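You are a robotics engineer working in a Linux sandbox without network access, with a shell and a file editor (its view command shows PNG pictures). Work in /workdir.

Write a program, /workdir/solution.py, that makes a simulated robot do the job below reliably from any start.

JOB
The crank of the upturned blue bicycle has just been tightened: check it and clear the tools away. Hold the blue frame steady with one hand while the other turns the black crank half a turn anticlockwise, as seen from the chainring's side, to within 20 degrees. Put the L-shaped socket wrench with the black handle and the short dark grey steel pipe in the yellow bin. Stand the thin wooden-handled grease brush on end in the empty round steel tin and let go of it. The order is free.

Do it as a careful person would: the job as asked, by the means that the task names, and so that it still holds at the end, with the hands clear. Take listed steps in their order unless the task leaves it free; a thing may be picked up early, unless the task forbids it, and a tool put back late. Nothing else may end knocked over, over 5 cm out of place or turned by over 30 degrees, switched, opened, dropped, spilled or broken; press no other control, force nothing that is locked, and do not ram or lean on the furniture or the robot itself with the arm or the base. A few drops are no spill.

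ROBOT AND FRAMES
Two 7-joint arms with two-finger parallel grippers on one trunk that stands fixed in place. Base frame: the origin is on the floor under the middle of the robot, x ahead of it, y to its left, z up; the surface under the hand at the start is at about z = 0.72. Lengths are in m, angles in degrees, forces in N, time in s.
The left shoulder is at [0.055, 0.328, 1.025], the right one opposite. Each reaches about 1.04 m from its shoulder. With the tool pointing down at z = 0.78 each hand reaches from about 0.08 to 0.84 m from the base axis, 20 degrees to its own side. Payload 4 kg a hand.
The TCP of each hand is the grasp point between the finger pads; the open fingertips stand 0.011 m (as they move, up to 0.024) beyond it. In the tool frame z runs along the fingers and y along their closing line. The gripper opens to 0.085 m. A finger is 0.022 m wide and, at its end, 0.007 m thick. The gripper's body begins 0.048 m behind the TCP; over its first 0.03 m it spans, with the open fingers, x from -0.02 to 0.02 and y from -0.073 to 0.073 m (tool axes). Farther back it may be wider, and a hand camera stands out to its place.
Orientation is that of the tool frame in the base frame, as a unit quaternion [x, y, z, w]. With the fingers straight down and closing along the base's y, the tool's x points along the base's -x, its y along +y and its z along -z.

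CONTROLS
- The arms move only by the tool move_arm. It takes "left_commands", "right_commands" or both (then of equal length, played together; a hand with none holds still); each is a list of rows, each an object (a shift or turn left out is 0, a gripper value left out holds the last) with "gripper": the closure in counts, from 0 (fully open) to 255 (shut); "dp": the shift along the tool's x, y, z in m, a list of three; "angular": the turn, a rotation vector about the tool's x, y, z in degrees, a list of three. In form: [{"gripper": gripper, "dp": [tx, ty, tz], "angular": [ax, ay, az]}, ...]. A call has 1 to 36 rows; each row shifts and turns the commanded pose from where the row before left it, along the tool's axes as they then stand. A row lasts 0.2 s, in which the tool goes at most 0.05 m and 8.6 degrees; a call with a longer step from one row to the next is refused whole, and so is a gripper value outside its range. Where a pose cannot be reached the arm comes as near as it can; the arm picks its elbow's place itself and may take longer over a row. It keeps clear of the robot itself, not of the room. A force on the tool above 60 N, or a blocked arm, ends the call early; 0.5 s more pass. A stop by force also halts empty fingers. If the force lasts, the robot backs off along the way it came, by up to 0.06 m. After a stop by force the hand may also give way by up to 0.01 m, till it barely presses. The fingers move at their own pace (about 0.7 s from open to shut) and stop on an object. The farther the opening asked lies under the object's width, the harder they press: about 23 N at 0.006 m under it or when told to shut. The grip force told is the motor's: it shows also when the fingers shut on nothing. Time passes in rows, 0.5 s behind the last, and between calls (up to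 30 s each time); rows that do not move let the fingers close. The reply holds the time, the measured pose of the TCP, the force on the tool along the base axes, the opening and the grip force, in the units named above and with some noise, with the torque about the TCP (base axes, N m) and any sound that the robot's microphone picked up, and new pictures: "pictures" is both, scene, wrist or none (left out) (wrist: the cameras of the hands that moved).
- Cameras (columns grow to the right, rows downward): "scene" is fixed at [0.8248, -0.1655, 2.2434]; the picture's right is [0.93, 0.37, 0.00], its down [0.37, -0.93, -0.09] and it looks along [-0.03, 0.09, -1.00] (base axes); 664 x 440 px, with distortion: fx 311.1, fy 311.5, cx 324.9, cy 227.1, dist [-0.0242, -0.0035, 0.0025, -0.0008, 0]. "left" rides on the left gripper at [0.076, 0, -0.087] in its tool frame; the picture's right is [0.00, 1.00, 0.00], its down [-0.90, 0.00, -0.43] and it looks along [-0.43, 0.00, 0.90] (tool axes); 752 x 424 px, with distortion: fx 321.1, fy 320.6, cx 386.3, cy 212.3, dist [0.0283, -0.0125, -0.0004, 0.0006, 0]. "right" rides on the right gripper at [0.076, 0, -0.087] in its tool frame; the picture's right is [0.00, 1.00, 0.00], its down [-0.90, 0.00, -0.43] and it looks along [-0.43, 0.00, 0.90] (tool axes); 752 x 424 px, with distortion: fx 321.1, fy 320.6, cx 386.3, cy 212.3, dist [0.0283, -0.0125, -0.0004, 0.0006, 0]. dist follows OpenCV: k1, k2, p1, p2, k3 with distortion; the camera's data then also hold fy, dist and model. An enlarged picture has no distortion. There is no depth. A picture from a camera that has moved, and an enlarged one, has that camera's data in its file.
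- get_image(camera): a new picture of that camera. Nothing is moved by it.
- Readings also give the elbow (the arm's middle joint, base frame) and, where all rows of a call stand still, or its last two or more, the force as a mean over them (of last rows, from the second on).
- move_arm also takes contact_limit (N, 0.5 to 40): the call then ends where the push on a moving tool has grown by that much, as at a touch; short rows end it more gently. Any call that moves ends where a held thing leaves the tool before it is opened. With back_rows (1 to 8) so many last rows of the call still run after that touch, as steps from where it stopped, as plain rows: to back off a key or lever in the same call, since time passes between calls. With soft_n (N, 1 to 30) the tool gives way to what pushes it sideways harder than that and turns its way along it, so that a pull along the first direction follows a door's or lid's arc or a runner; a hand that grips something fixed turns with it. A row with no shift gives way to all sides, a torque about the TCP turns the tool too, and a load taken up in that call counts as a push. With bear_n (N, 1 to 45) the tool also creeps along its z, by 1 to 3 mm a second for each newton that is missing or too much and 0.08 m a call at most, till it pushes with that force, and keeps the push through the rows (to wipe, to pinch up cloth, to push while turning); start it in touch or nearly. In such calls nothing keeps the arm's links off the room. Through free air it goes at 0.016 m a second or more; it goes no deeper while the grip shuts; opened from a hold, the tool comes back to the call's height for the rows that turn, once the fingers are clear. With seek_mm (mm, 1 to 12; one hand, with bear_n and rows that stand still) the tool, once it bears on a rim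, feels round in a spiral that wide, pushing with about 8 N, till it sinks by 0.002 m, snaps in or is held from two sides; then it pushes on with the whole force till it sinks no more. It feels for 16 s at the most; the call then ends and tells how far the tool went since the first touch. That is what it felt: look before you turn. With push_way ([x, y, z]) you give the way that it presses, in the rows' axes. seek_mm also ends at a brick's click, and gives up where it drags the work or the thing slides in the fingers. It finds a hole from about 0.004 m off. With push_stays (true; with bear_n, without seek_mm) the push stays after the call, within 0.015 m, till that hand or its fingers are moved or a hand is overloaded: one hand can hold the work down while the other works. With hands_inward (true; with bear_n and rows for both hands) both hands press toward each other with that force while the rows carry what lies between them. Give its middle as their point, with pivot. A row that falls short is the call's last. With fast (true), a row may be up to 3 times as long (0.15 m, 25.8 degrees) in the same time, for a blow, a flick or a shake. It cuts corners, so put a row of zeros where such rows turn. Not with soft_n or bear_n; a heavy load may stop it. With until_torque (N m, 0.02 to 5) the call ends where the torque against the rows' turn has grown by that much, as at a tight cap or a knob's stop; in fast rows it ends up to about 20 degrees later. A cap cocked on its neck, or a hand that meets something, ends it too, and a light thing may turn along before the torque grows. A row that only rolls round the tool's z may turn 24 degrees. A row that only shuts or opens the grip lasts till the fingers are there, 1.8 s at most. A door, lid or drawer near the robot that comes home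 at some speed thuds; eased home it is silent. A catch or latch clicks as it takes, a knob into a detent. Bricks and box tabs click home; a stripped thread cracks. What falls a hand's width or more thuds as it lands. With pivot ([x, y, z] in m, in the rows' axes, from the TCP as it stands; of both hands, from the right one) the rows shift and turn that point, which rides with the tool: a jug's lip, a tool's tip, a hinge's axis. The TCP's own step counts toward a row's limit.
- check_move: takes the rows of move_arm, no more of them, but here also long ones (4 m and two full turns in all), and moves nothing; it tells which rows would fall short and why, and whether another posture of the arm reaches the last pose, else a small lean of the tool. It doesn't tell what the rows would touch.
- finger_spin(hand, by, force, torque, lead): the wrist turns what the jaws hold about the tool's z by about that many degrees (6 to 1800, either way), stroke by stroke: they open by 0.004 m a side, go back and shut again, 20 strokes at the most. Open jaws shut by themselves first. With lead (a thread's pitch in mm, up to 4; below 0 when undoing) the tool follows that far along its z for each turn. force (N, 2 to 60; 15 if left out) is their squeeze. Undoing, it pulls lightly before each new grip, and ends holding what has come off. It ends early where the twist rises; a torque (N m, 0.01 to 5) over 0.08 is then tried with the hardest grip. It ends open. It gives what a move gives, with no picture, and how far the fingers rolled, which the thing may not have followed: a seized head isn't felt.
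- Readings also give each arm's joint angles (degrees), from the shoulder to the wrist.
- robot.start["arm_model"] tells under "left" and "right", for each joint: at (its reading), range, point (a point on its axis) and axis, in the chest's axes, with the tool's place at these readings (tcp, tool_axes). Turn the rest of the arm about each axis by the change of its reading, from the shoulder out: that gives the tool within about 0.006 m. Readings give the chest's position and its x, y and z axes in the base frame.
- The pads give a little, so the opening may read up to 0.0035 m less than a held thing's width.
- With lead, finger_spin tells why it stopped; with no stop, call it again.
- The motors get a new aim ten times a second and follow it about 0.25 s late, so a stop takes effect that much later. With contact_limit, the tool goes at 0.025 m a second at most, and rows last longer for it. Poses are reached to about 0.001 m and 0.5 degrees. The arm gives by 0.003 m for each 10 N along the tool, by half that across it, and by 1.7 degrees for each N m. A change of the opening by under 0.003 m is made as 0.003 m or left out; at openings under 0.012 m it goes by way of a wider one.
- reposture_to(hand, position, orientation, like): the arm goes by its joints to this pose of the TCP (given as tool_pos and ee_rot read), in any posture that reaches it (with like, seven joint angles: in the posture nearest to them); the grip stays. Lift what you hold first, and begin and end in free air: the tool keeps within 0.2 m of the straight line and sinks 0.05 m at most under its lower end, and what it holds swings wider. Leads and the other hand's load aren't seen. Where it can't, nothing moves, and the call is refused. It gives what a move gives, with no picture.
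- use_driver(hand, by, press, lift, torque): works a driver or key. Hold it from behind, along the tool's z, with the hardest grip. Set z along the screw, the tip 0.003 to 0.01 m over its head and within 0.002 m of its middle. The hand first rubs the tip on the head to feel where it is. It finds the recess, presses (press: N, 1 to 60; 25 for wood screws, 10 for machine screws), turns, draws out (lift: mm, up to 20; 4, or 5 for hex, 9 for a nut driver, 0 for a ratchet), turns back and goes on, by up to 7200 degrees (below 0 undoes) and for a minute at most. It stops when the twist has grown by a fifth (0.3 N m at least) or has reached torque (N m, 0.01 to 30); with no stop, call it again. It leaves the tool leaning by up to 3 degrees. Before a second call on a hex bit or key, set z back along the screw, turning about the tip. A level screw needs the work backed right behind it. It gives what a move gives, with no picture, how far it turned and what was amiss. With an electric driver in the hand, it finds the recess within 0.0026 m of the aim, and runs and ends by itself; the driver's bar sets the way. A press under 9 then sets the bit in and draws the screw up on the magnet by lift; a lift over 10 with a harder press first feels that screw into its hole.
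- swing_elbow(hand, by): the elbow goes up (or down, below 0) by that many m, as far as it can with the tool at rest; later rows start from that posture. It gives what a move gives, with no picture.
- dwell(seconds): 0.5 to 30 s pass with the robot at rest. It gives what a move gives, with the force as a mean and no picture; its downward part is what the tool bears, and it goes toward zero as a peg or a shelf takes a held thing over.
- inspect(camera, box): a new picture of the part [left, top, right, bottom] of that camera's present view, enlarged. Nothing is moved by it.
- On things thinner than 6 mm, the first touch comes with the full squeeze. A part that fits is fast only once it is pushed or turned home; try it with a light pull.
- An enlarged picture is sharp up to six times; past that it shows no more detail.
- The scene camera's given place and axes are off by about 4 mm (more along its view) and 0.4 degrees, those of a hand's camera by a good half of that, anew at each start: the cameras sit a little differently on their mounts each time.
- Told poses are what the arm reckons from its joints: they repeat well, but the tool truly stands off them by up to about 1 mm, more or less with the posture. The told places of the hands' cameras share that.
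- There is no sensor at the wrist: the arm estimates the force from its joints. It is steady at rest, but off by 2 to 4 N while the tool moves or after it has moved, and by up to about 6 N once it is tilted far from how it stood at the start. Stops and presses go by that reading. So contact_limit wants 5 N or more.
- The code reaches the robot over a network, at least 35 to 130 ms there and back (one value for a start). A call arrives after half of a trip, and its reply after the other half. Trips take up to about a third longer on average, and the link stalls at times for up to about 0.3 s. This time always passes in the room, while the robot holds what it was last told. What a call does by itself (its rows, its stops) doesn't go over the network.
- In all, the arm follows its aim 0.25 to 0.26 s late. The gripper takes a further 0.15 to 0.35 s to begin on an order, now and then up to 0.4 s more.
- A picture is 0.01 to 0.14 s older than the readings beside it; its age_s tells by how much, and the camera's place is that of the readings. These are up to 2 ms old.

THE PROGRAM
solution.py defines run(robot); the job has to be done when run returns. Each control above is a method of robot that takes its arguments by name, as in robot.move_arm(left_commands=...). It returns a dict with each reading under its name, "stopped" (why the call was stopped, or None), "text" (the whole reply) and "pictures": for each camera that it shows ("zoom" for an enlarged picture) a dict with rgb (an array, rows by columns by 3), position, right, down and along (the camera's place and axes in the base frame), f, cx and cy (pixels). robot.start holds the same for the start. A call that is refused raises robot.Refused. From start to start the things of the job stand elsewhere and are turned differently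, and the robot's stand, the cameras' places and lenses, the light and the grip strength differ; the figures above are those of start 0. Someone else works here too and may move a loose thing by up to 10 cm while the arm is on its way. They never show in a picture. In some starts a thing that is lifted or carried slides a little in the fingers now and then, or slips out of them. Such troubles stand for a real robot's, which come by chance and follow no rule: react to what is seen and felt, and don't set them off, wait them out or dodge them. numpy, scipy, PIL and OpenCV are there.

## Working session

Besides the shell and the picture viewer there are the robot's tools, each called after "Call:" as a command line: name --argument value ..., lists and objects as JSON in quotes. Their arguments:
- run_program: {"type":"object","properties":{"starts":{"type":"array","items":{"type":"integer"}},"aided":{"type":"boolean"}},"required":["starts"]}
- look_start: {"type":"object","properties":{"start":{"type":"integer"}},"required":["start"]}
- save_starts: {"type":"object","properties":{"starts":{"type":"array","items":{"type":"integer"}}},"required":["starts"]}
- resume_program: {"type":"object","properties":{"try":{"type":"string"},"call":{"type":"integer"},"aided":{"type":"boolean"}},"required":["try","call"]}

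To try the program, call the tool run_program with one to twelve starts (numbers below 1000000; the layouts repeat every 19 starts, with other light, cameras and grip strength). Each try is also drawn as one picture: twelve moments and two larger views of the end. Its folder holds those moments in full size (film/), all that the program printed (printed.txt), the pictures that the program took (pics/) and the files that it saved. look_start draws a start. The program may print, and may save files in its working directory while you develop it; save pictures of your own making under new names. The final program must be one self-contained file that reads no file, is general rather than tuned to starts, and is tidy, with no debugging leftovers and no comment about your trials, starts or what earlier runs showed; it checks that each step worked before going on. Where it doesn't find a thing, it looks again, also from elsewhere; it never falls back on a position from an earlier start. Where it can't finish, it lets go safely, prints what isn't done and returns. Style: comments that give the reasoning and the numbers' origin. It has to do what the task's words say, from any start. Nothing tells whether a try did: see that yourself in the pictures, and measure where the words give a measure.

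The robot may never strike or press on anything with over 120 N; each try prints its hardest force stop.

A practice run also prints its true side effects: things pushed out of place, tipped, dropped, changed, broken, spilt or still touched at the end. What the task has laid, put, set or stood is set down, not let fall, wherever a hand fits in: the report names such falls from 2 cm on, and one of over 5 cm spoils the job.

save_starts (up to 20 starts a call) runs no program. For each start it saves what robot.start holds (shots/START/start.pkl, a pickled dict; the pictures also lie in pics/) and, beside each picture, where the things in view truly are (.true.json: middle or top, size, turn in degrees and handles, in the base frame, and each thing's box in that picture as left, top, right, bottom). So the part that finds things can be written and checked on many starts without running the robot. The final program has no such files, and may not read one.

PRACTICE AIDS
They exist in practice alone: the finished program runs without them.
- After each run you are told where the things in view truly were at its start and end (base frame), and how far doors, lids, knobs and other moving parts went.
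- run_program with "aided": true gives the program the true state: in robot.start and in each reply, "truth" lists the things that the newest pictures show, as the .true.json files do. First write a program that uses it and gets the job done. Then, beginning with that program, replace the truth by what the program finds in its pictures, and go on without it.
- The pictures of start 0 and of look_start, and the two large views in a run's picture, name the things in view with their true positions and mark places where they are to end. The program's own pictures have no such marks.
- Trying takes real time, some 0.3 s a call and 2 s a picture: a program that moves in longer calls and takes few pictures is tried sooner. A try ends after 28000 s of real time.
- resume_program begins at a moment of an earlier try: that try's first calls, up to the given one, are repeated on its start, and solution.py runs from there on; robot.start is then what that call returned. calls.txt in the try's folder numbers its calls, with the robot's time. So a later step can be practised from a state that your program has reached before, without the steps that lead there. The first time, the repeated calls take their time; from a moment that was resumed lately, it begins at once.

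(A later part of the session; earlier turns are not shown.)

```bash
cd /workdir/dev; cat p3_eyes.py
```

```text
# ---------------------------------------------------------------- seeing
# Everything is found in one way: a sketch of the thing is laid into the picture, and shifted
# until its lines lie on the picture's edges. Edges outlast sun, shade and colour casts.

def spot(point, axis=Z, side=0.0, front=0.0):
    """A point of a sketch. It stands off a bar's axis by side across the line of sight and by
    front along it, which gives the outline of a round bar from wherever it is seen."""
    return [*point, *axis, side, front]


def line(points, side=0.0):
    """Probes for an edge along these points: pairs of spots that show its direction."""
    axes = unit(np.gradient(np.array(points, float), axis=0))
    return [(spot(p, axis, side), spot(p + 0.001 * axis, axis, side)) for p, axis in zip(points, axes)]


def along(a, b, spacing=0.008):
    """Points on the way from a to b that keep off its ends."""
    count = max(2, round(np.linalg.norm(np.subtract(b, a)) / spacing))
    return np.linspace(a, b, 2 * count + 1)[1::2]


def circle(centre, radius, upright=False, count=36):
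    """Points round a circle in the x-y plane or, if upright, in the x-z plane."""
    angles = np.linspace(0, 2 * np.pi, count, endpoint=False)[:, None]
    return centre + radius * (np.cos(angles) * X + np.sin(angles) * (Z if upright else Y))


def radial(centre, first, second, upright=False, count=24):
    """Probes that compare two circles about one centre."""
    circles = [circle(centre, radius, upright, count) for radius in (first, second)]
    return [(spot(a), spot(b)) for a, b in zip(*circles)]


def sides(a, b, radius, spacing=0.008):
    """Probes for the two long edges of a round bar."""
    return line(along(a, b, spacing), radius) + line(along(a, b, spacing), -radius)


def end(a, b, radius):
    """Probes for the edge across the end b of a bar."""
    axis = unit(np.subtract(b, a))
    return [[spot(b, axis, radius * np.sin(angle), radius * np.cos(angle))
             for angle in (first, first + 0.05)] for first in np.linspace(-0.7, 0.7, 5)]


def beyond(a, b, radius):
    """Probes for sides that go on past the end b: a sign of something longer than the bar."""
    axis = unit(np.subtract(b, a))
    return sides(b + 0.008 * axis, b + 0.032 * axis, radius)


def across(a, b, first, second, spacing=0.016):
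    """Probes that compare two places to either side of a bar's axis, all along it."""
    axis = unit(np.subtract(b, a))
    return [(spot(p, axis, way * first), spot(p, axis, way * second))
            for p in along(a, b, spacing) for way in (1, -1)]


def flanks(a, b, radius):
    """Probes that compare a bar with what lies to its left and right."""
    return across(a, b, radius / 2, radius + 0.004)


# What a probe asks for, as weights on the maps that features() makes: an edge, yellow, or that its
# first spot be darker, warmer, redder, yellower, greener or bluer than its second. A step in the
# logarithm of the colours by one over the weight counts as plain to see.
EDGE, YELLOW = np.eye(6)[[0, 2]]
DARKER, WARMER, REDDER, YELLOWER, GREENER, BLUER = (np.array((0, 0, 0, *weights)) for weights in (
    (0, -5, 0), (7, 0, -7), (2, -2, 0), (0, 12, -12), (-14, 14, 0), (-3, -3, 6)))
GRAIN = 0.014           # the floor's own speckle makes edges up to about this strong
UNSEEN = 0.3            # what a hidden probe counts for: about as much as a look-alike gets


class Sketch:
    """How a thing looks: parts of (weight, kind, probes), in the thing's own frame. A part with
    a negative weight is something that must not be there."""

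    def __init__(self, *parts):
        self.probes = np.array([probe for _, _, probes in parts for probe in probes])
        self.kinds = np.array([kind for _, kind, probes in parts for _ in probes])
        self.weights = np.array([weight / len(probes) for weight, _, probes in parts for _ in probes])
        self.weights /= self.weights[self.weights > 0].sum()
        self.part = np.array([k for k, (_, _, probes) in enumerate(parts) for _ in probes])  # DEV

    def spots(self, poses, eye):
        """Where the probes' spots are, for a batch of poses seen from eye."""
        flat = self.probes.reshape(-1, 8)
        points, axes = placed(poses, flat[:, :3]), flat[:, 3:6] @ poses[:, :3, :3].transpose(0, 2, 1)
        side = unit(np.cross(axes, points - eye))
        # Of the two halves of a bar's end, the one that sticks out farther makes the outline.
        front = np.cross(axes, side) * np.sign(((points - eye) * axes).sum(-1, keepdims=True))
        return points + flat[:, 6:7] * side + flat[:, 7:] * front


def features(rgb):
    """Six maps of a picture: two for edges, one for yellow, and the logarithm of each colour.

    An edge is kept as a vector of twice its angle, so that it does not matter which side is the
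    brighter. Its length is near 1 on any sharp edge, and small on speckle and on soft shading.
    """
    # The logarithm makes a step the same in sun and shade; the 25 keeps dark grain from growing.
    log = np.log(cv2.GaussianBlur(rgb.astype(np.float32), (0, 0), 0.8) + 25)
    gx, gy = (cv2.Sobel(log, -1, *order, scale=1 / 8) for order in ((1, 0), (0, 1)))
    slope = np.sqrt((gx * gx + gy * gy).mean(-1)) + 1e-6
    crest = np.maximum(slope - 0.8 * cv2.GaussianBlur(slope, (0, 0), 2.5), 0)
    scale = crest / np.hypot(cv2.dilate(crest, np.ones((3, 3), np.uint8)), GRAIN) / slope ** 2
    # Green over blue: about 0.1 on concrete, 0.25 on wood, and 0.4 or more on the yellow bin.
    yellow = np.clip((log[..., 1] - log[..., 2] - 0.22) / 0.15, -1, 1)
    cosine, sine = (gy * gy - gx * gx).mean(-1), -2 * (gx * gy).mean(-1)
    return np.dstack([cosine * scale, sine * scale, yellow, log])


class View:
    """One picture, with the place that it was taken from."""

    def __init__(self, picture, offset=np.zeros(3)):
        self.picture = picture
        self.eye = picture["position"] + offset
        self.axes = np.column_stack([picture[axis] for axis in ("right", "down", "along")])
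        self.free = np.ones(picture["rgb"].shape[:2], np.float32)
        self.free[[0, 1, -2, -1]] = self.free[:, [0, 1, -2, -1]] = 0
        self.maps = {0: features(picture["rgb"])}

    def project(self, points):
        """The pixels of points in the base frame; what is not before the lens goes far outside."""
        camera = self.picture
        x, y, z = np.moveaxis((points - self.eye) @ self.axes, -1, 0)
        ahead = z > 0.5 * np.hypot(x, y)        # up to 63 degrees off axis: past the picture's corners
        x, y = np.where(ahead, x, 0) / z, np.where(ahead, y, 0) / z
        k1, k2, p1, p2, k3 = camera.get("dist", np.zeros(5))
        r2 = x * x + y * y
        gain = 1 + r2 * (k1 + r2 * (k2 + r2 * k3))
        fx, fy = camera["f"], camera.get("fy", camera["f"])
        u = camera["cx"] + fx * (x * gain + 2 * p1 * x * y + p2 * (r2 + 2 * x * x))
        v = camera["cy"] + fy * (y * gain + 2 * p2 * x * y + p1 * (r2 + 2 * y * y))
        return np.stack([np.where(ahead, u, -1000), v], -1).astype(np.float32)

    def cover(self, points):
        """Leave out the part of the picture that a convex body with these corners hides."""
        pixels = self.project(np.array(points))
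        pixels = pixels[pixels[:, 0] > -1000].round().astype(np.int32)
        if len(pixels):
            cv2.fillConvexPoly(self.free, cv2.convexHull(pixels), 0)

    def cover_hand(self, hand, opening):
        """Each finger is a pad with a knuckle behind it, and links that spread from there."""
        half, tip = opening / 2, fingertip(opening)
        for way in (1, -1):
            pad = itertools.product((-0.013, 0.013), (half - 0.002, half + 0.016), (tip + 0.002, -0.045))
            links = [*itertools.product((-0.015, 0.018), (half - 0.002, half + 0.04), (tip - 0.038,)),
                     *itertools.product((-0.015, 0.018), (0.009, 0.075), (-0.07,))]
            for corners in (pad, links):
                self.cover(placed(hand, np.array(list(corners)) * (1, way, 1)))

    def cover_tool(self, tool, pose):
        for a, b, radius in tool.bars:
            box = (radius + 0.002) * np.array(list(itertools.product((-0.9, 0.9), repeat=3)))
            self.cover(placed(pose, np.vstack([a + box, b + box])))

    def read(self, image, points):
        return cv2.remap(image, self.project(points), None, cv2.INTER_LINEAR)

    def match(self, sketch, poses, reach=0.0):
        """For each pose: how well the sketch fits (1 at best), and the share of it that is in view.
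        With a reach (m), edges that far off count too."""
        spots = sketch.spots(poses, self.eye)
        pixels = self.project(spots)
        spread = reach * self.picture["f"] / np.linalg.norm(poses[0, :3, 3] - self.eye)
        blur = 2 ** round(np.log2(spread / 2)) if spread > 1.5 else 0
        if blur not in self.maps:
            self.maps[blur] = cv2.GaussianBlur(self.maps[0], (0, 0), blur)
            self.maps[blur][..., :2] *= np.hypot(1, blur / 1.5)     # blur thins an edge by that much
        values = cv2.remap(self.maps[blur], pixels, None, cv2.INTER_LINEAR)
        free = cv2.remap(self.free, pixels, None, cv2.INTER_LINEAR)
        first, second, seen = values[:, ::2], values[:, 1::2], free[:, ::2] * free[:, 1::2]
        dx, dy = np.moveaxis(pixels[:, 1::2] - pixels[:, ::2], -1, 0)
        doubled = 2 * np.arctan2(dy, dx)
        edge = first[..., 0] * np.cos(doubled) + first[..., 1] * np.sin(doubled)
        marks = (sketch.kinds[:, 0] * edge + sketch.kinds[:, 2] * first[..., 2]
                 + np.tanh(((first - second)[..., 3:] * sketch.kinds[:, 3:]).sum(-1)))
        marks = np.where(sketch.weights > 0, marks, np.maximum(marks, 0))
        self.marks = marks; self.seen = seen  # DEV
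        weights = np.abs(sketch.weights)
        return (marks * seen) @ sketch.weights, seen @ weights / weights.sum()

    def from_above(self, image, xs, ys, height):
        """An image in the picture's pixels as a map of the level plane at this height, and where
        that map is good: in view, and seen at no more than 55 degrees from overhead."""
        points = np.stack([*np.meshgrid(xs, ys), np.full((len(ys), len(xs)), height)], -1)
        steep = unit(self.eye - points)[..., 2] > np.cos(np.radians(55))
        return self.read(image, points), steep & (self.read(self.free, points) > 0.99)


def merits(views, sketch, poses, reach=0.0):
    """For each pose: how well the sketch fits the views as a whole, and the share that is in view."""
    batches = np.array_split(np.asarray(poses), 1 + len(poses) // 1000)     # to spare memory
    scores, shares = np.mean([np.hstack([view.match(sketch, batch, reach) for batch in batches])
                              for view in views], axis=0)
    return scores + UNSEEN * (1 - shares), shares


def likeliest(views, sketch, poses, reach, count):
    return np.asarray(poses)[np.argsort(-merits(views, sketch, poses, reach)[0])[:count]]


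def fit(views, sketch, poses, steps, halvings=5):
    """Shift and turn each of the poses, in its own frame and by ever smaller steps (x, y, z, and
    degrees about them), to where the sketch fits the views best. The worse half drops out after
    each round. Returns the best pose, its merit, and the share of the sketch that is in view."""
    poses = begun = np.array(poses)
    ways = np.array(list(itertools.product(*[(0, -step, step) if step else (0,) for step in steps])))
    for level in range(halvings):
        moves = np.tile(np.eye(4), (len(ways), 1, 1))
        moves[:, :3, 3] = ways[:, :3] / 2 ** level
        moves[:, :3, :3] = Rotation.from_rotvec(ways[:, 3:] / 2 ** level, degrees=True).as_matrix()
        reach = max(steps[:3]) / 2 ** level if level < halvings - 1 else 0
        for _ in range(6):
            trials = poses[:, None] @ moves
            worth, shares = np.reshape(merits(views, sketch, trials.reshape(-1, 4, 4), reach),
                                       (2, len(poses), -1))
            # A shift has to be worth something, so that a pose stays as it is in any direction
            # that the picture says nothing about.
            moved = np.abs((inverse(begun)[:, None] @ trials)[..., :3, 3]).sum(-1) / max(steps[:3])
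            index = np.arange(len(poses)), (worth - 0.01 * moved).argmax(1)
            poses = trials[index]
            if not index[1].any():
                break
        order = np.argsort(-worth[index])[:max(len(poses) // 2, 3)]
        poses, begun, worth, shares = (a[order] for a in (poses, begun, worth[index], shares[index]))
    return poses[0], worth[0], shares[0]


def in_view(merit, share):
    """How well the part of a sketch that is in view fits."""
    return (merit - UNSEEN * (1 - share)) / max(share, 0.01)


# ---------------------------------------------------------------- what lies on the floor

def sketch_wrench():
    (butt, neck, radius), (_, _, thin), _, shank, socket = WRENCH.bars
    handle, shaft = (neck, butt, radius), (neck, (0.066, 0, 0), thin)
    # A hard shadow has the same outline. But the handle is bluish all across, and the head is
    # darker than the shank.
    head = [(spot((x, 0.006, 0.005)), spot((x, 0.016, 0.005))) for x in (0.075, 0.079)]
    return Sketch((2.5, EDGE, sides(*handle)), (1.5, EDGE, sides(*shaft)),
                  (1.5, EDGE, sides(*shank)), (1, EDGE, sides(*socket)),
                  (0.6, EDGE, end(*handle)), (0.4, EDGE, end(*socket)),
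                  (1.5, DARKER / 2, flanks(*handle) + flanks(*shaft)), (1, DARKER, head),
                  (1.5, 2 * BLUER, flanks(*handle)), (-1, 2 * BLUER, across(neck, butt, 0, 0.007)),
                  (-1, EDGE, beyond(*handle)), (-1, EDGE, sides(*shaft[:2], radius)),
                  (-2, YELLOW, across(neck, butt, 0.003, 0)))


def sketch_pipe():
    (a, b, radius), = PIPE.bars
    # Unlike its shadow it is greenish, and darker at its sides than along its middle.
    return Sketch((4, EDGE, sides(a, b, radius)), (2, EDGE, end(a, b, radius) + end(b, a, radius)),
                  (1, DARKER, across(a, b, radius - 0.002, radius + 0.002)),
                  (1, DARKER, across(a, b, radius - 0.002, 0.002)), (2, GREENER, flanks(a, b, radius)),
                  (-2, EDGE, beyond(a, b, radius) + beyond(b, a, radius)))


def sketch_brush():
    (butt, neck, radius), ferrule, bristles = BRUSH.bars
    handle = neck, butt, radius
    # The bare metal of the ferrule, between wood and reddish bristles, tells which end is which.
    band = [(spot(x * X), spot(0.046 * X)) for x in (0.022, 0.07)]
    return Sketch((3, EDGE, sides(*handle)), (1.5, EDGE, sides(*ferrule) + sides(*bristles)),
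                  (1, EDGE, end(*handle) + end(*bristles)), (0.7, WARMER, flanks(*handle)),
                  (1.5, YELLOWER, flanks(*handle)), (2, WARMER, band),
                  (-1.5, EDGE, beyond(*handle) + beyond(*bristles)),
                  (-3, YELLOW, across(ferrule[0], bristles[1], 0.004, 0)))


def sketch_bin():
    def outline(x, y, z, corners):
        corners = np.multiply(corners, (x, y, z))
        return [probe for a, b in zip(corners, corners[1:]) for probe in line(along(a, b, 0.015))]

    rim, front = [(1, 1, 1), (-1, 1, 1), (-1, -1, 1), (1, -1, 1)], [(1, -1, 1), (1, 1, 1)]
    x, y = np.subtract(BIN_HALF, 0.002)
    # The side walls stand out beyond the low lip, which tells the front from the back.
    tips = [probe for side in (0.0715, -0.0715)
            for probe in line(along((0.09, side, BIN_TOP), (x, side, BIN_TOP)))]
    return Sketch((4, EDGE, outline(x, y, BIN_TOP, rim)), (1, EDGE, outline(x, y, BIN_LIP, front)),
                  (1.5, EDGE, outline(0.111, 0.069, BIN_FLOOR, rim + rim[:1])),
                  (1.5, YELLOW, outline(0.108, 0.065, BIN_TOP - 0.005, rim)), (1, YELLOW, tips))


def sketch_tin():
    # Rim and floor together tell it from lids and rings. A jar's lid of the same width has an
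    # orange wall, too; the tin's is plain steel.
    return Sketch((3, EDGE, line(circle(TIN_TOP * Z, TIN_RADIUS - 0.001))),
                  (2, EDGE, line(circle(TIN_FLOOR * Z, TIN_RADIUS - 0.0015))),
                  (-3, REDDER, radial(TIN_TOP * Z, TIN_RADIUS - 0.0005, TIN_RADIUS - 0.009)))


# For each thing: its sketch, and the merit that it needs. That is about the most that anything else
# on a workshop floor gets from the sketch; the thing itself gets 0.1 to 0.3 more.
LOOKS = {WRENCH: (sketch_wrench(), 0.48), PIPE: (sketch_pipe(), 0.48), BRUSH: (sketch_brush(), 0.53),
         BIN: (sketch_bin(), 0.47), TIN: (sketch_tin(), 0.33)}
SURE = 0.06             # a thing that fits this much better than that needs no second look


def guesses(view, sketch, resting, level, yaws):
    """Poses worth a closer look, for a thing that has the pose resting at the base's origin. The
    edges of its sketch that lie level high in its frame are slid over a map of that plane."""
    cell, half = 0.0025, 60
    xs, ys = np.arange(0.2, 1.05, cell), np.arange(-0.85, 0.85, cell)
    rgb, good = view.from_above(view.picture["rgb"], xs, ys, resting[2, 3] + level)
    if not good.any():
        return []
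    left, top, width, height = cv2.boundingRect(good.astype(np.uint8))
    part = np.s_[top:top + height, left:left + width]
    maps = cv2.GaussianBlur(features(rgb[part])[..., :3] * good[part][..., None], (0, 0), 1.0)
    maps = cv2.copyMakeBorder(maps, half, half, half, half, cv2.BORDER_CONSTANT)
    used = (np.abs(sketch.probes[:, 0, 2] - level) < 0.01) & sketch.kinds[:, :3].any(1)
    edge, _, yellow = sketch.kinds[used, :3].T
    poses = []
    for yaw in yaws:
        turned = turn(Z, yaw) @ resting
        spots = sketch.spots(turned[None], 100 * Z)[0].reshape(-1, 2, 3)[used]
        dx, dy = unit(spots[:, 1, :2] - spots[:, 0, :2]).T
        wanted = np.column_stack([edge * (dx * dx - dy * dy), edge * 2 * dx * dy, yellow])
        score = np.zeros((height, width), np.float32)
        for (u, v), weights in zip((spots[:, 0, :2] / cell).round().astype(int) + half,
                                   wanted * sketch.weights[used, None]):
            score += cv2.transform(maps[v:v + height, u:u + width], weights[None])
        peaks = np.flatnonzero((score == cv2.dilate(score, np.ones((7, 7), np.uint8))) & (score > 0))
        poses += [shift(xs[left + k % width], ys[top + k // width]) @ turned
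                  for k in peaks[np.argsort(-score.flat[peaks])[:40]]]
    return poses


def sidesteps(poses):
    """The poses, and those just beside them: a thing's shadow makes a second, poorer fit next to it."""
    return np.vstack([np.array(poses) @ shift(y=aside) for aside in (0, -0.007, 0.007)])


def find(thing, view, near=None):
    """The best pose for a thing on the floor, and by how much it fits better than a look-alike
    would; that is SURE at most if too little of it shows. Near a pose where it is expected, it may
    be largely hidden and needs less proof."""
    sketch, needed = LOOKS[thing]
    steps = np.array((0.004, 0.004, 0, 0, 0, 0 if thing == TIN else 3))
    resting = shift(z=FLOOR + (thing.radius if isinstance(thing, Tool) else 0))
    level, turns = {BIN: (BIN_TOP, 360), TIN: (TIN_TOP, 1), PIPE: (0, 180)}.get(thing, (0, 360))
    poses = [pose for side_up in ((0, 180) if thing is WRENCH else (0,))
             for pose in guesses(view, sketch, resting @ turn(X, side_up), level, range(0, turns, 5))]
    rough = []          # each a pose, the share of the sketch that must be in view, and a credit
    if poses:
        best, _, _ = fit([view], sketch, likeliest([view], sketch, sidesteps(poses), 0.004, 24), steps)
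        # Only both its ends tell a tool from other bars; bin and tin may be hidden a little more.
        rough.append((best, 0.85 if isinstance(thing, Tool) else 0.7, 0))
    if near is not None:
        lying = shift(*near[:2, 3]) @ turn(Z, heading(near)) @ resting
        rough.append((lying @ turn(X, 180 if near[2, 2] < 0 else 0), 0.2, SURE))
    found = [(None, -1)]
    for guess, least_share, credit in rough:
        around = sidesteps([guess @ turn(Z, askew) for askew in (0, -4, 4)])
        pose, merit, share = fit([view], sketch, around, steps / 2, 4)
        find.dbg.append((pose, merit, share))  # DEV
        found.append((pose, in_view(merit, share) + credit - needed if share > least_share
                      else min(merit - needed, SURE)))
    print('  find', thing, *['| %s %d %.2f %.2f' % (p[:2, 3].round(4).tolist(), round(heading(p)), in_view(m, s), s) for p, m, s in find.dbg[-len(rough):]])  # DEV
    return max(found, key=lambda entry: entry[1])
find.dbg = []  # DEV


def find_standing(views, tin):
    """The pose of the brush where it stands in the tin, or None. Only its handle shows. It takes
    views from two sides, since in one alone anything that lies behind the tin can stand in for it."""
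    butt, _, radius = BRUSH.bars[0]
    handle = (0, 0, 0), butt, radius
    sketch = Sketch((3, EDGE, sides(*handle)), (0.7, EDGE, end(*handle)),
                    (1, WARMER, flanks(*handle)), (1, YELLOWER, flanks(*handle)))
    room, length = TIN_RADIUS - radius, BRUSH.bars[-1][1][0]
    feet = [foot for off, count in ((0, 1), (room / 2, 6), (room, 12))
            for foot in circle(TIN_FLOOR * Z, off, count=count)]
    poses = [tin @ aimed(foot, rim - foot, Y) @ turn(Y, 90) @ shift(-length)
             for foot in feet for rim in circle(TIN_TOP * Z, room, count=48)]
    pose, _, _ = fit(views, sketch, likeliest(views, sketch, poses, 0.006, 12),
                     (0, 0.003, 0.003, 0, 2, 2), 4)
    find_standing.dbg = pose, [merits([view], sketch, [pose])[0][0] for view in views]  # DEV
    # An empty tin, or a handle that is hidden, gets about UNSEEN; the handle gets twice that.
    return pose if all(merits([view], sketch, [pose])[0][0] > 0.48 for view in views) else None


def sketch_held(tool):
    """What shows how far a held tool has slid: the edges that run across it."""
    a, b, radius = tool.bars[0]
    if tool is PIPE:
        return Sketch((2, EDGE, end(a, b, radius) + end(b, a, radius)),
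                      (-1, EDGE, beyond(a, b, radius) + beyond(b, a, radius)))
    if tool is WRENCH:
        # The black handle and head stand out to both sides of the thin shaft.
        shoulders = [(spot((x + 0.0025 * way, y, 0)), spot((x - 0.0025 * way, y, 0)))
                     for x, way in ((0.0165, -1), (0.0665, 1), (0.0875, -1)) for y in (-0.008, 0.008)]
        return Sketch((2, DARKER / 2, shoulders), (1, EDGE, sides(*tool.bars[3], 0.004)))
    # The ferrule's two borders and the bristles' end, on their upper face. The head is flat and may
    # be rolled any way, so only the round handle tells by its width how far off the brush is.
    borders = [probe for x in (0.032, 0.0555, 0.083)
               for probe in line(along((x, -0.004, 0.005), (x, 0.004, 0.005), 0.002))]
    band = [(spot((outer, 0, 0.005)), spot((inner, 0, 0.005)))
            for outer, inner in ((0.028, 0.037), (0.06, 0.051))]
    return Sketch((3, EDGE, borders), (1, EDGE, end(b, a + 0.001 * X, radius)), (1.5, WARMER, band),
                  (3, EDGE, sides(-0.02 * X, 0.03 * X, radius, 0.005)))


def find_hold(tool, view, hand, hold):
    """How a tool lies in the fingers. The pads leave it free to slide along itself; the brush, which
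    is held far from its middle, may also swing between them. Either has to show clearly in the
    picture to be believed."""
    sketch, slides = sketch_held(tool), np.arange(-0.05, 0.051, 0.001)
    along_it = np.array([shift(slide) for slide in slides])
    worth, shares = merits([view], sketch, hand @ hold @ along_it, 0.002)
    best = (worth - np.minimum(20 * np.abs(slides), 0.08)).argmax()
    print('  hold', tool, slides[best].round(3), worth[best].round(2), worth[50].round(2))  # DEV
    if shares[best] > 0.25 and in_view(worth[best], shares[best]) > 0.45:
        hold = hold @ along_it[best]
    if tool is not BRUSH:
        return hold
    pinch = shift((inverse(hold) @ shift(z=fingertip(2 * tool.radius) - tool.radius))[0, 3])
    swung = np.vstack([hand @ hold @ pinch @ turn(Y, angle) @ inverse(pinch) @ along_it[::2]
                       for angle in range(-90, 91, 3)])
    pose, merit, _ = fit([view], sketch, likeliest([view], sketch, swung, 0.002, 12),
                         (0.001, 0.001, 0, 0, 1.5, 1), 3)
    _, unswung, _ = fit([view], sketch, [hand @ hold], (0.001, 0.001, 0, 0, 0, 1), 3)
    find_hold.dbg = merit, unswung, 0  # DEV
    if merit > unswung + 0.15: print('  swung', twist(hand @ hold, pose).round(), round(merit, 2), round(unswung, 2))  # DEV
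    return inverse(hand) @ pose if merit > unswung + 0.15 else hold


class FloorMap:
    """How crowded the floor is before the robot, by the edges in the latest picture of each spot."""

    CELL = 0.005
    XS, YS = np.arange(0.2, 0.8, CELL), np.arange(-0.4, 0.4, CELL)

    def __init__(self):
        self.edges = np.ones((len(self.YS), len(self.XS)), np.float32)      # unseen counts as full

    def add(self, view):
        strength = cv2.blur(np.linalg.norm(view.maps[0][..., :2], axis=-1), (15, 15))
        edges, good = view.from_above(strength, self.XS, self.YS, FLOOR)
        self.edges[good] = edges[good]

    def crowding(self, points):
        """For each row of points, the most edges within 0.03 m of any of them (0 to 1)."""
        cells = ((points[..., :2] - (self.XS[0], self.YS[0])) / self.CELL).astype(np.float32)
        nearby = cv2.dilate(self.edges, np.ones((13, 13), np.uint8))
        return cv2.remap(nearby, cells, None, cv2.INTER_NEAREST, borderValue=1).max(1)


# ---------------------------------------------------------------- the bicycle

def sketch_frame():
    """The blue tubes, the black chainring and the bright bolt in its middle."""
    ring, bolt = -RING_OUT * Y, -0.078 * Y
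    return Sketch((4, EDGE, [probe for tube in BLUE_TUBES for probe in sides(*tube, 0.02)]),
                  (3, BLUER, [probe for a, b, radius in BLUE_TUBES
                              for probe in across(a, b, 0, radius + 0.015, 0.04)]),
                  (3, EDGE, line(circle(ring, RING_RADIUS, True))),
                  (1.5, DARKER, radial(ring, RING_RADIUS - 0.008, RING_RADIUS + 0.008, True)),
                  (1, EDGE, line(circle(bolt, 0.0075, True, 12))),
                  (0.5, DARKER / 3, radial(bolt, 0.011, 0.003, True, 8)))


def sketch_crank():
    """The crank pointing along x: its arm, the pedal's eye, and the chainring's five bright bolts."""
    arm = (0.03, -CRANK_OUT, 0), (CRANK_LENGTH - 0.015, -CRANK_OUT, 0), 0.0105
    eye = np.array([CRANK_LENGTH, -0.0815, 0])
    bolts = [probe for bolt in placed(turn(Y, -20), circle(-0.055 * Y, 0.072, True, 5))
             for probe in radial(bolt, 0.006, 0, True, 4)]
    return Sketch((3, EDGE, sides(*arm)), (1.5, EDGE, line(circle(eye, 0.0155, True, 16))),
                  (2, DARKER / 2, across((RING_RADIUS, -CRANK_OUT, 0), arm[1], 0.007, 0.016)),
                  (1.5, DARKER / 2, bolts))


def find_frame(views):
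    """The bicycle's pose, anywhere within reach ahead with the chainring toward the robot, or None."""
    sketch = sketch_frame()
    places = np.array([shift(x, y, FLOOR + SPINDLE_HEIGHT) for x in np.arange(0.7, 1.25, 0.03)
                       for y in np.arange(-0.36, 0.4, 0.03)])
    poses = np.vstack([places @ turn(Z, yaw) for yaw in range(-126, -50, 6)])
    pose, merit, share = fit(views, sketch, likeliest(views, sketch, poses, 0.02, 16),
                             (0.012, 0.012, 0, 0, 0, 2))
    return pose if share > 0.6 and in_view(merit, share) > 0.4 else None


def find_crank(views, bike):
    """From close by: the bicycle's exact pose and the crank's angle, or None."""
    bike, merit, share = fit(views, sketch_frame(), [bike], (0.004, 0.004, 0.004, 0, 0, 1), 4)
    angles = np.arange(0, 360, 0.5)
    worth, shares = merits(views, sketch_crank(), [bike @ turn(Y, -angle) for angle in angles])
    best = worth.argmax()
    find_crank.dbg = worth[best], worth[np.abs(wrapped(angles - angles[best])) > 10].max()  # DEV
    if in_view(merit, share) > 0.4 and in_view(worth[best], shares[best]) > 0.35:
        return bike, angles[best]
    return None


# ---------------------------------------------------------------- the hands' own cameras

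def camera_offset(picture, hand):
    """A hand's camera sits some 3 mm off its told place. The open fingertips in its picture
    show by how much, in the tool's axes."""
    # The grey plate on the camera's side of each fingertip, and the far edge of its pad.
    plate = [(0.011, 0.044, -0.0264), (0.011, 0.044, 0.008),
             (0.011, 0.0493, 0.008), (0.011, 0.0493, -0.0264)]
    edges = [*zip(plate, plate[1:] + plate[:1]), ((-0.0105, 0.0427, -0.022), (-0.0105, 0.0427, 0.004))]
    sketch = Sketch(*[(1, EDGE, line(along(a, b, 0.003) * (1, way, 1)))
                      for a, b in edges for way in (1, -1)])
    near = [hand @ shift(*corner) for corner in itertools.product((-0.003, 0.003), repeat=3)]
    pose, merit, share = fit([View(picture)], sketch, near, (0.002, 0.002, 0.002, 0, 0, 0))
    return -(inverse(hand) @ pose)[:3, 3] if in_view(merit, share) > 0.45 else np.zeros(3)
```

```bash
cd /workdir/dev; cat p2_arm.py
```

```text
# ---------------------------------------------------------------- arms

class Chain:
    """The kinematics of one arm, for whole batches of postures (joint angles in radians)."""

    # First guesses: elbow up or swung to either side, wrist bent either way, hand at three rolls.
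    SEEDS = np.radians([(15 + swing, 35, swing, 85, 0, bend, roll) for swing in (0, -55, 55)
                        for bend in (55, -45) for roll in (0, -110, 110)])

    def __init__(self, start, side):
        model = start["arm_model"][side]
        chest = shift(*start["chest position"])
        chest[:3, :3] = np.transpose(start["chest axes"])
        self.zero = np.radians(model["at"])
        self.low, self.high = np.radians(model["range"]).T
        self.points = placed(chest, model["point"])
        self.axes = unit(np.array(model["axis"]) @ chest[:3, :3].T)
        self.tool = chest @ aimed(model["tcp"], model["tool_axes"][2], model["tool_axes"][1])
        self.skew = np.array([np.cross(np.eye(3), axis) for axis in self.axes])

    def forward(self, q):
        """The tool's poses, and a point on each joint's axis with that axis."""
        rot, offset = np.tile(np.eye(3), (len(q), 1, 1)), np.zeros((len(q), 3))
        points, axes = np.empty((2, len(q), 7, 3))
        for j, skew in enumerate(self.skew):
            points[:, j], axes[:, j] = rot @ self.points[j] + offset, rot @ self.axes[j]
            angle = (q[:, j] - self.zero[j])[:, None, None]
            rot = rot @ (np.eye(3) + np.sin(angle) * skew + (1 - np.cos(angle)) * (skew @ skew))
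            offset = points[:, j] - rot @ self.points[j]
        motion = np.tile(np.eye(4), (len(q), 1, 1))
        motion[:, :3, :3], motion[:, :3, 3] = rot, offset
        return motion @ self.tool, points, axes

    def solve(self, goals, q, rounds=20):
        """Damped least squares from q to the goals: the postures, and which of them got there."""
        lever = 0.3                     # m for each radian: about the hand's length
        for _ in range(rounds):
            tool, points, axes = self.forward(q)
            swing = Rotation.from_matrix(goals[..., :3, :3] @ tool[:, :3, :3].transpose(0, 2, 1))
            error = np.hstack([goals[..., :3, 3] - tool[:, :3, 3], lever * swing.as_rotvec()])
            rates = np.concatenate([np.cross(axes, tool[:, None, :3, 3] - points), lever * axes], 2)
            normal = rates.transpose(0, 2, 1) @ rates + 1e-4 * np.eye(6)
            step = (rates @ np.linalg.solve(normal, error[..., None]))[..., 0]
            step *= 0.5 / np.maximum(np.abs(step).max(1, keepdims=True), 0.5)
            q = np.clip(q + step, self.low + 0.15, self.high - 0.15)    # 9 degrees of reserve
        return q, np.linalg.norm(error, axis=1) < 1e-3

    def strain(self, q):
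        """How awkward postures are: 0 is easy; about 1 is a joint at its limit or a straight wrist,
        which cannot turn every way. An elbow that sinks toward the floor's things is ruled out."""
        room = np.degrees(np.minimum(q - self.low, self.high - q))
        elbow = self.forward(q)[1][:, 3, 2]
        straight_wrist = np.clip(1 - np.degrees(np.abs(q[:, 5])) / 30, 0, 1)
        return (1.5 * (np.clip(1 - room / 45, 0, 1) ** 2).sum(1) + 1.5 * straight_wrist ** 2
                + 0.1 * (q[:, [2, 4]] ** 2).sum(1) + np.where(elbow < FLOOR + 0.28, np.inf, 0))

    def postures(self, paths, now=None):
        """For paths of equally many poses, each pose near the one before it: the posture to begin
        each path with, and the worst strain along it (infinite if it is out of reach). Given the
        posture that the arm has now, those near it are preferred."""
        paths = np.asarray(paths)
        seeds = self.SEEDS if now is None else np.vstack([self.SEEDS, now])
        goals = np.repeat(paths, len(seeds), axis=0)
        first, reached = self.solve(goals[:, 0], np.tile(seeds, (len(paths), 1)))
        q, worst = first, self.strain(first)
        for k in range(1, paths.shape[1]):
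            before = q
            q, there = self.solve(goals[:, k], q, 7)
            reached &= there & (np.abs(q - before).max(1) < 1.0)    # no flip of the wrist
            worst = np.maximum(worst, self.strain(q))
        if now is not None:
            worst += 0.15 * np.abs(first - now).sum(1)
        worst = np.where(reached, worst, np.inf).reshape(len(paths), -1)
        best = worst.argmin(1)
        return first.reshape(len(paths), -1, 7)[np.arange(len(paths)), best], worst.min(1)


class Lost(Trouble):
    """What the hand held has left its fingers."""

    def __init__(self, tool, place):
        super().__init__(f"the {tool} left the fingers")
        self.tool, self.place = tool, place


class Arm:
    """One arm with its gripper, moved by poses in the base frame."""

    OPEN = 0.085

    def __init__(self, robot, side):
        self.robot, self.side = robot, side
        self.outward = 1 if side == "left" else -1
        self.chain = Chain(robot.start, side)
        self.held = self.hold = None    # the tool in the fingers, and its pose in the hand
        self.reading = robot.start
        self.aim = self.pose            # rows count from the pose last commanded
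        self.tallest = BIN_TOP          # the highest thing on the floor that it has to cross
        self.offset = camera_offset(robot.start["pictures"][side], self.pose)

    @property
    def pose(self):
        pose = shift(*self.reading[self.side + "_tool_pos"])
        pose[:3, :3] = Rotation.from_quat(self.reading[self.side + "_ee_rot"]).as_matrix()
        return pose

    @property
    def joints(self):
        return np.radians(self.reading[self.side + "_joint angles"])

    @property
    def opening(self):
        return self.reading[self.side + "_opening"]

    def at(self, pose, distance=0.004, angle=2.0):
        off, turned = apart(self.pose, pose)
        return off < distance and turned < angle

    def _feel_load(self):
        """Fingers that have lost their load shut on nothing."""
        if self.held and self.opening < self.held.radius:
            tool, self.held = self.held, None
            raise Lost(tool, self.pose @ self.hold)

    def _send(self, rows, aim, **options):
        """Play rows that end at aim. After a stop the robot goes on from where the hand stands."""
        try:
            self.reading = self.robot.move_arm(**{self.side + "_commands": rows}, **options)
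        except self.robot.Refused as refusal:
            raise Trouble(f"a move was refused ({refusal})") from refusal
        self.aim = self.pose if self.reading["stopped"] else aim
        self._feel_load()
        return self.reading["stopped"]

    def move(self, way, step=0.04, angle=7.5, **options):
        """Go in straight lines through the poses of way. Returns why it stopped early, or None."""
        poses = [self.aim]
        for goal in way:
            poses += between(poses[-1], goal, step, angle)
        for first in range(0, len(poses) - 1, 36):                  # 36 rows to a call
            part = poses[first:first + 37]
            rows = [{"dp": (inverse(a) @ b)[:3, 3].tolist(), "angular": twist(a, b).tolist()}
                    for a, b in zip(part, part[1:])]
            if stopped := self._send(rows, part[-1], **options):
                return stopped
        if not self.at(self.aim, 0.002, 1.0):                       # an outstretched arm lags
            if stopped := self._send([{}, {}], self.aim):
                return stopped
        if not self.at(self.aim, 0.003, 1.5):                       # it fell short, or gave way
            self.aim = self.pose
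        return None

    def go(self, way, **options):
        """Move where nothing should be met, and make sure of arriving."""
        stopped = self.move(way, **options)
        if not stopped and not self.at(way[-1], 0.003, 1.5):
            stopped = self.move(way[-1:], **options)
        if stopped or not self.at(way[-1]):
            raise Trouble(f"the {self.side} hand did not get to its place ({stopped or 'out of reach'})")

    def grip(self, opening):
        """Set the opening (0.335 mm to a count); 0 presses with the whole force."""
        if opening and abs(opening - self.opening) < 0.002:
            return
        before = self.pose
        self._send([{"gripper": int(np.clip(round(255 - opening / 0.000335), 0, 255))}], self.aim)
        if not self.at(before, 0.0015):     # closing fingers draw the hand onto a fixed thing
            self.aim = self.pose

    def look(self):
        """A new picture from this hand's camera. It also shows how the load lies in the fingers."""
        picture = self.robot.get_image(camera=self.side)["pictures"][self.side]
        view = View(picture, self.pose[:3, :3] @ self.offset)
        view.cover_hand(self.pose, self.opening)
        if self.held:
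            self.hold = find_hold(self.held, view, self.pose, self.hold)
            view.cover_tool(self.held, self.pose @ self.hold)
        return view

    def reposture(self, pose, q):
        """Go to pose by the joints, into posture q. Returns whether the robot found a way."""
        try:
            self.reading = self.robot.reposture_to(
                hand=self.side, position=pose[:3, 3].tolist(), like=np.degrees(q).tolist(),
                orientation=Rotation.from_matrix(pose[:3, :3]).as_quat().tolist())
        except self.robot.Refused:
            return False
        arrived = not self.reading["stopped"] and self.at(pose, 0.01, 4)
        self.aim = pose if arrived else self.pose
        self._feel_load()
        return arrived

    def raised(self, pose, q, level):
        """The pose lifted to level, and drawn in as far as an outstretched arm needs for that."""
        rise = max(level - pose[2, 3], 0)
        inward = unit((self.chain.points[1] - pose[:3, 3]) * (1, 1, 0))
        poses = np.array([shift(*rise * (Z + share * inward)) @ pose for share in (0, 0.25, 0.5, 0.8)])
        postures, reached = self.chain.solve(poses, np.tile(q, (len(poses), 1)))
        easy = reached & (postures[:, 3] > min(q[3], np.radians(25)) - 0.02)    # elbow still bent
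        return poses[easy.argmax()]

    def rise(self, level, step):
        """Go up to level, if the hand is lower."""
        if self.aim[2, 3] < level - 0.002:
            self.go([self.raised(self.aim, self.joints, level)], step=step)

    def travel(self, goal, q=None):
        """Cross over everything on the floor to goal, and arrive in the posture q.

        The TCP goes straight, but the hand turns as it would if all joints ran evenly to q: that
        picks the way round that keeps the last joint off its limit.
        """
        if q is None:
            (q,), (strain,) = self.chain.postures([[goal]], self.joints)
            if np.isinf(strain):
                raise Trouble(f"a place is out of the {self.side} arm's reach")
        # A move by the joints may sag by 0.05 m; a load may tip a little further than it was seen.
        level, step = FLOOR + self.tallest + 0.1, 0.04
        if self.held:
            load = placed(np.array([self.aim, goal]) @ self.hold, self.held.balls[:, :3])
            hanging = ([[self.aim[2, 3]], [goal[2, 3]]] - load[..., 2]).max()
            level, step = FLOOR + self.tallest + 0.05 + max(hanging, 0.035), 0.03
        self.rise(level, step)
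        end = self.raised(goal, q, level)
        change = np.degrees(np.abs(q - self.joints).max())
        count = 1 + int(change / (25 if self.held else 60))
        postures = np.linspace(self.joints, q, count + 1)[1:]
        way = self.chain.forward(postures)[0]
        way[:, :3, 3] = np.linspace(self.aim[:3, 3], end[:3, 3], count + 1)[1:]
        way[-1] = end
        postures = self.chain.solve(way, postures)[0]
        if self.held or change < 45:
            # Rows are smooth, but the robot places the elbow itself; where that has strayed far
            # from the plan, it is put right at the end.
            stopped = self.move(way, step)
            if stopped:
                raise Trouble(f"the {self.side} hand was stopped on its way ({stopped})")
            if not self.at(end, 0.02, 5) or np.degrees(np.abs(self.joints - postures[-1]).max()) > 50:
                self.reposture(end, postures[-1])
        else:
            # Hops by the joints, short enough to stay near the straight line.
            for pose, posture in zip(way, postures):
                self.reposture(pose, posture)
        if not np.allclose(self.aim, goal, atol=1e-4):
            self.go([goal], step=step)
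```

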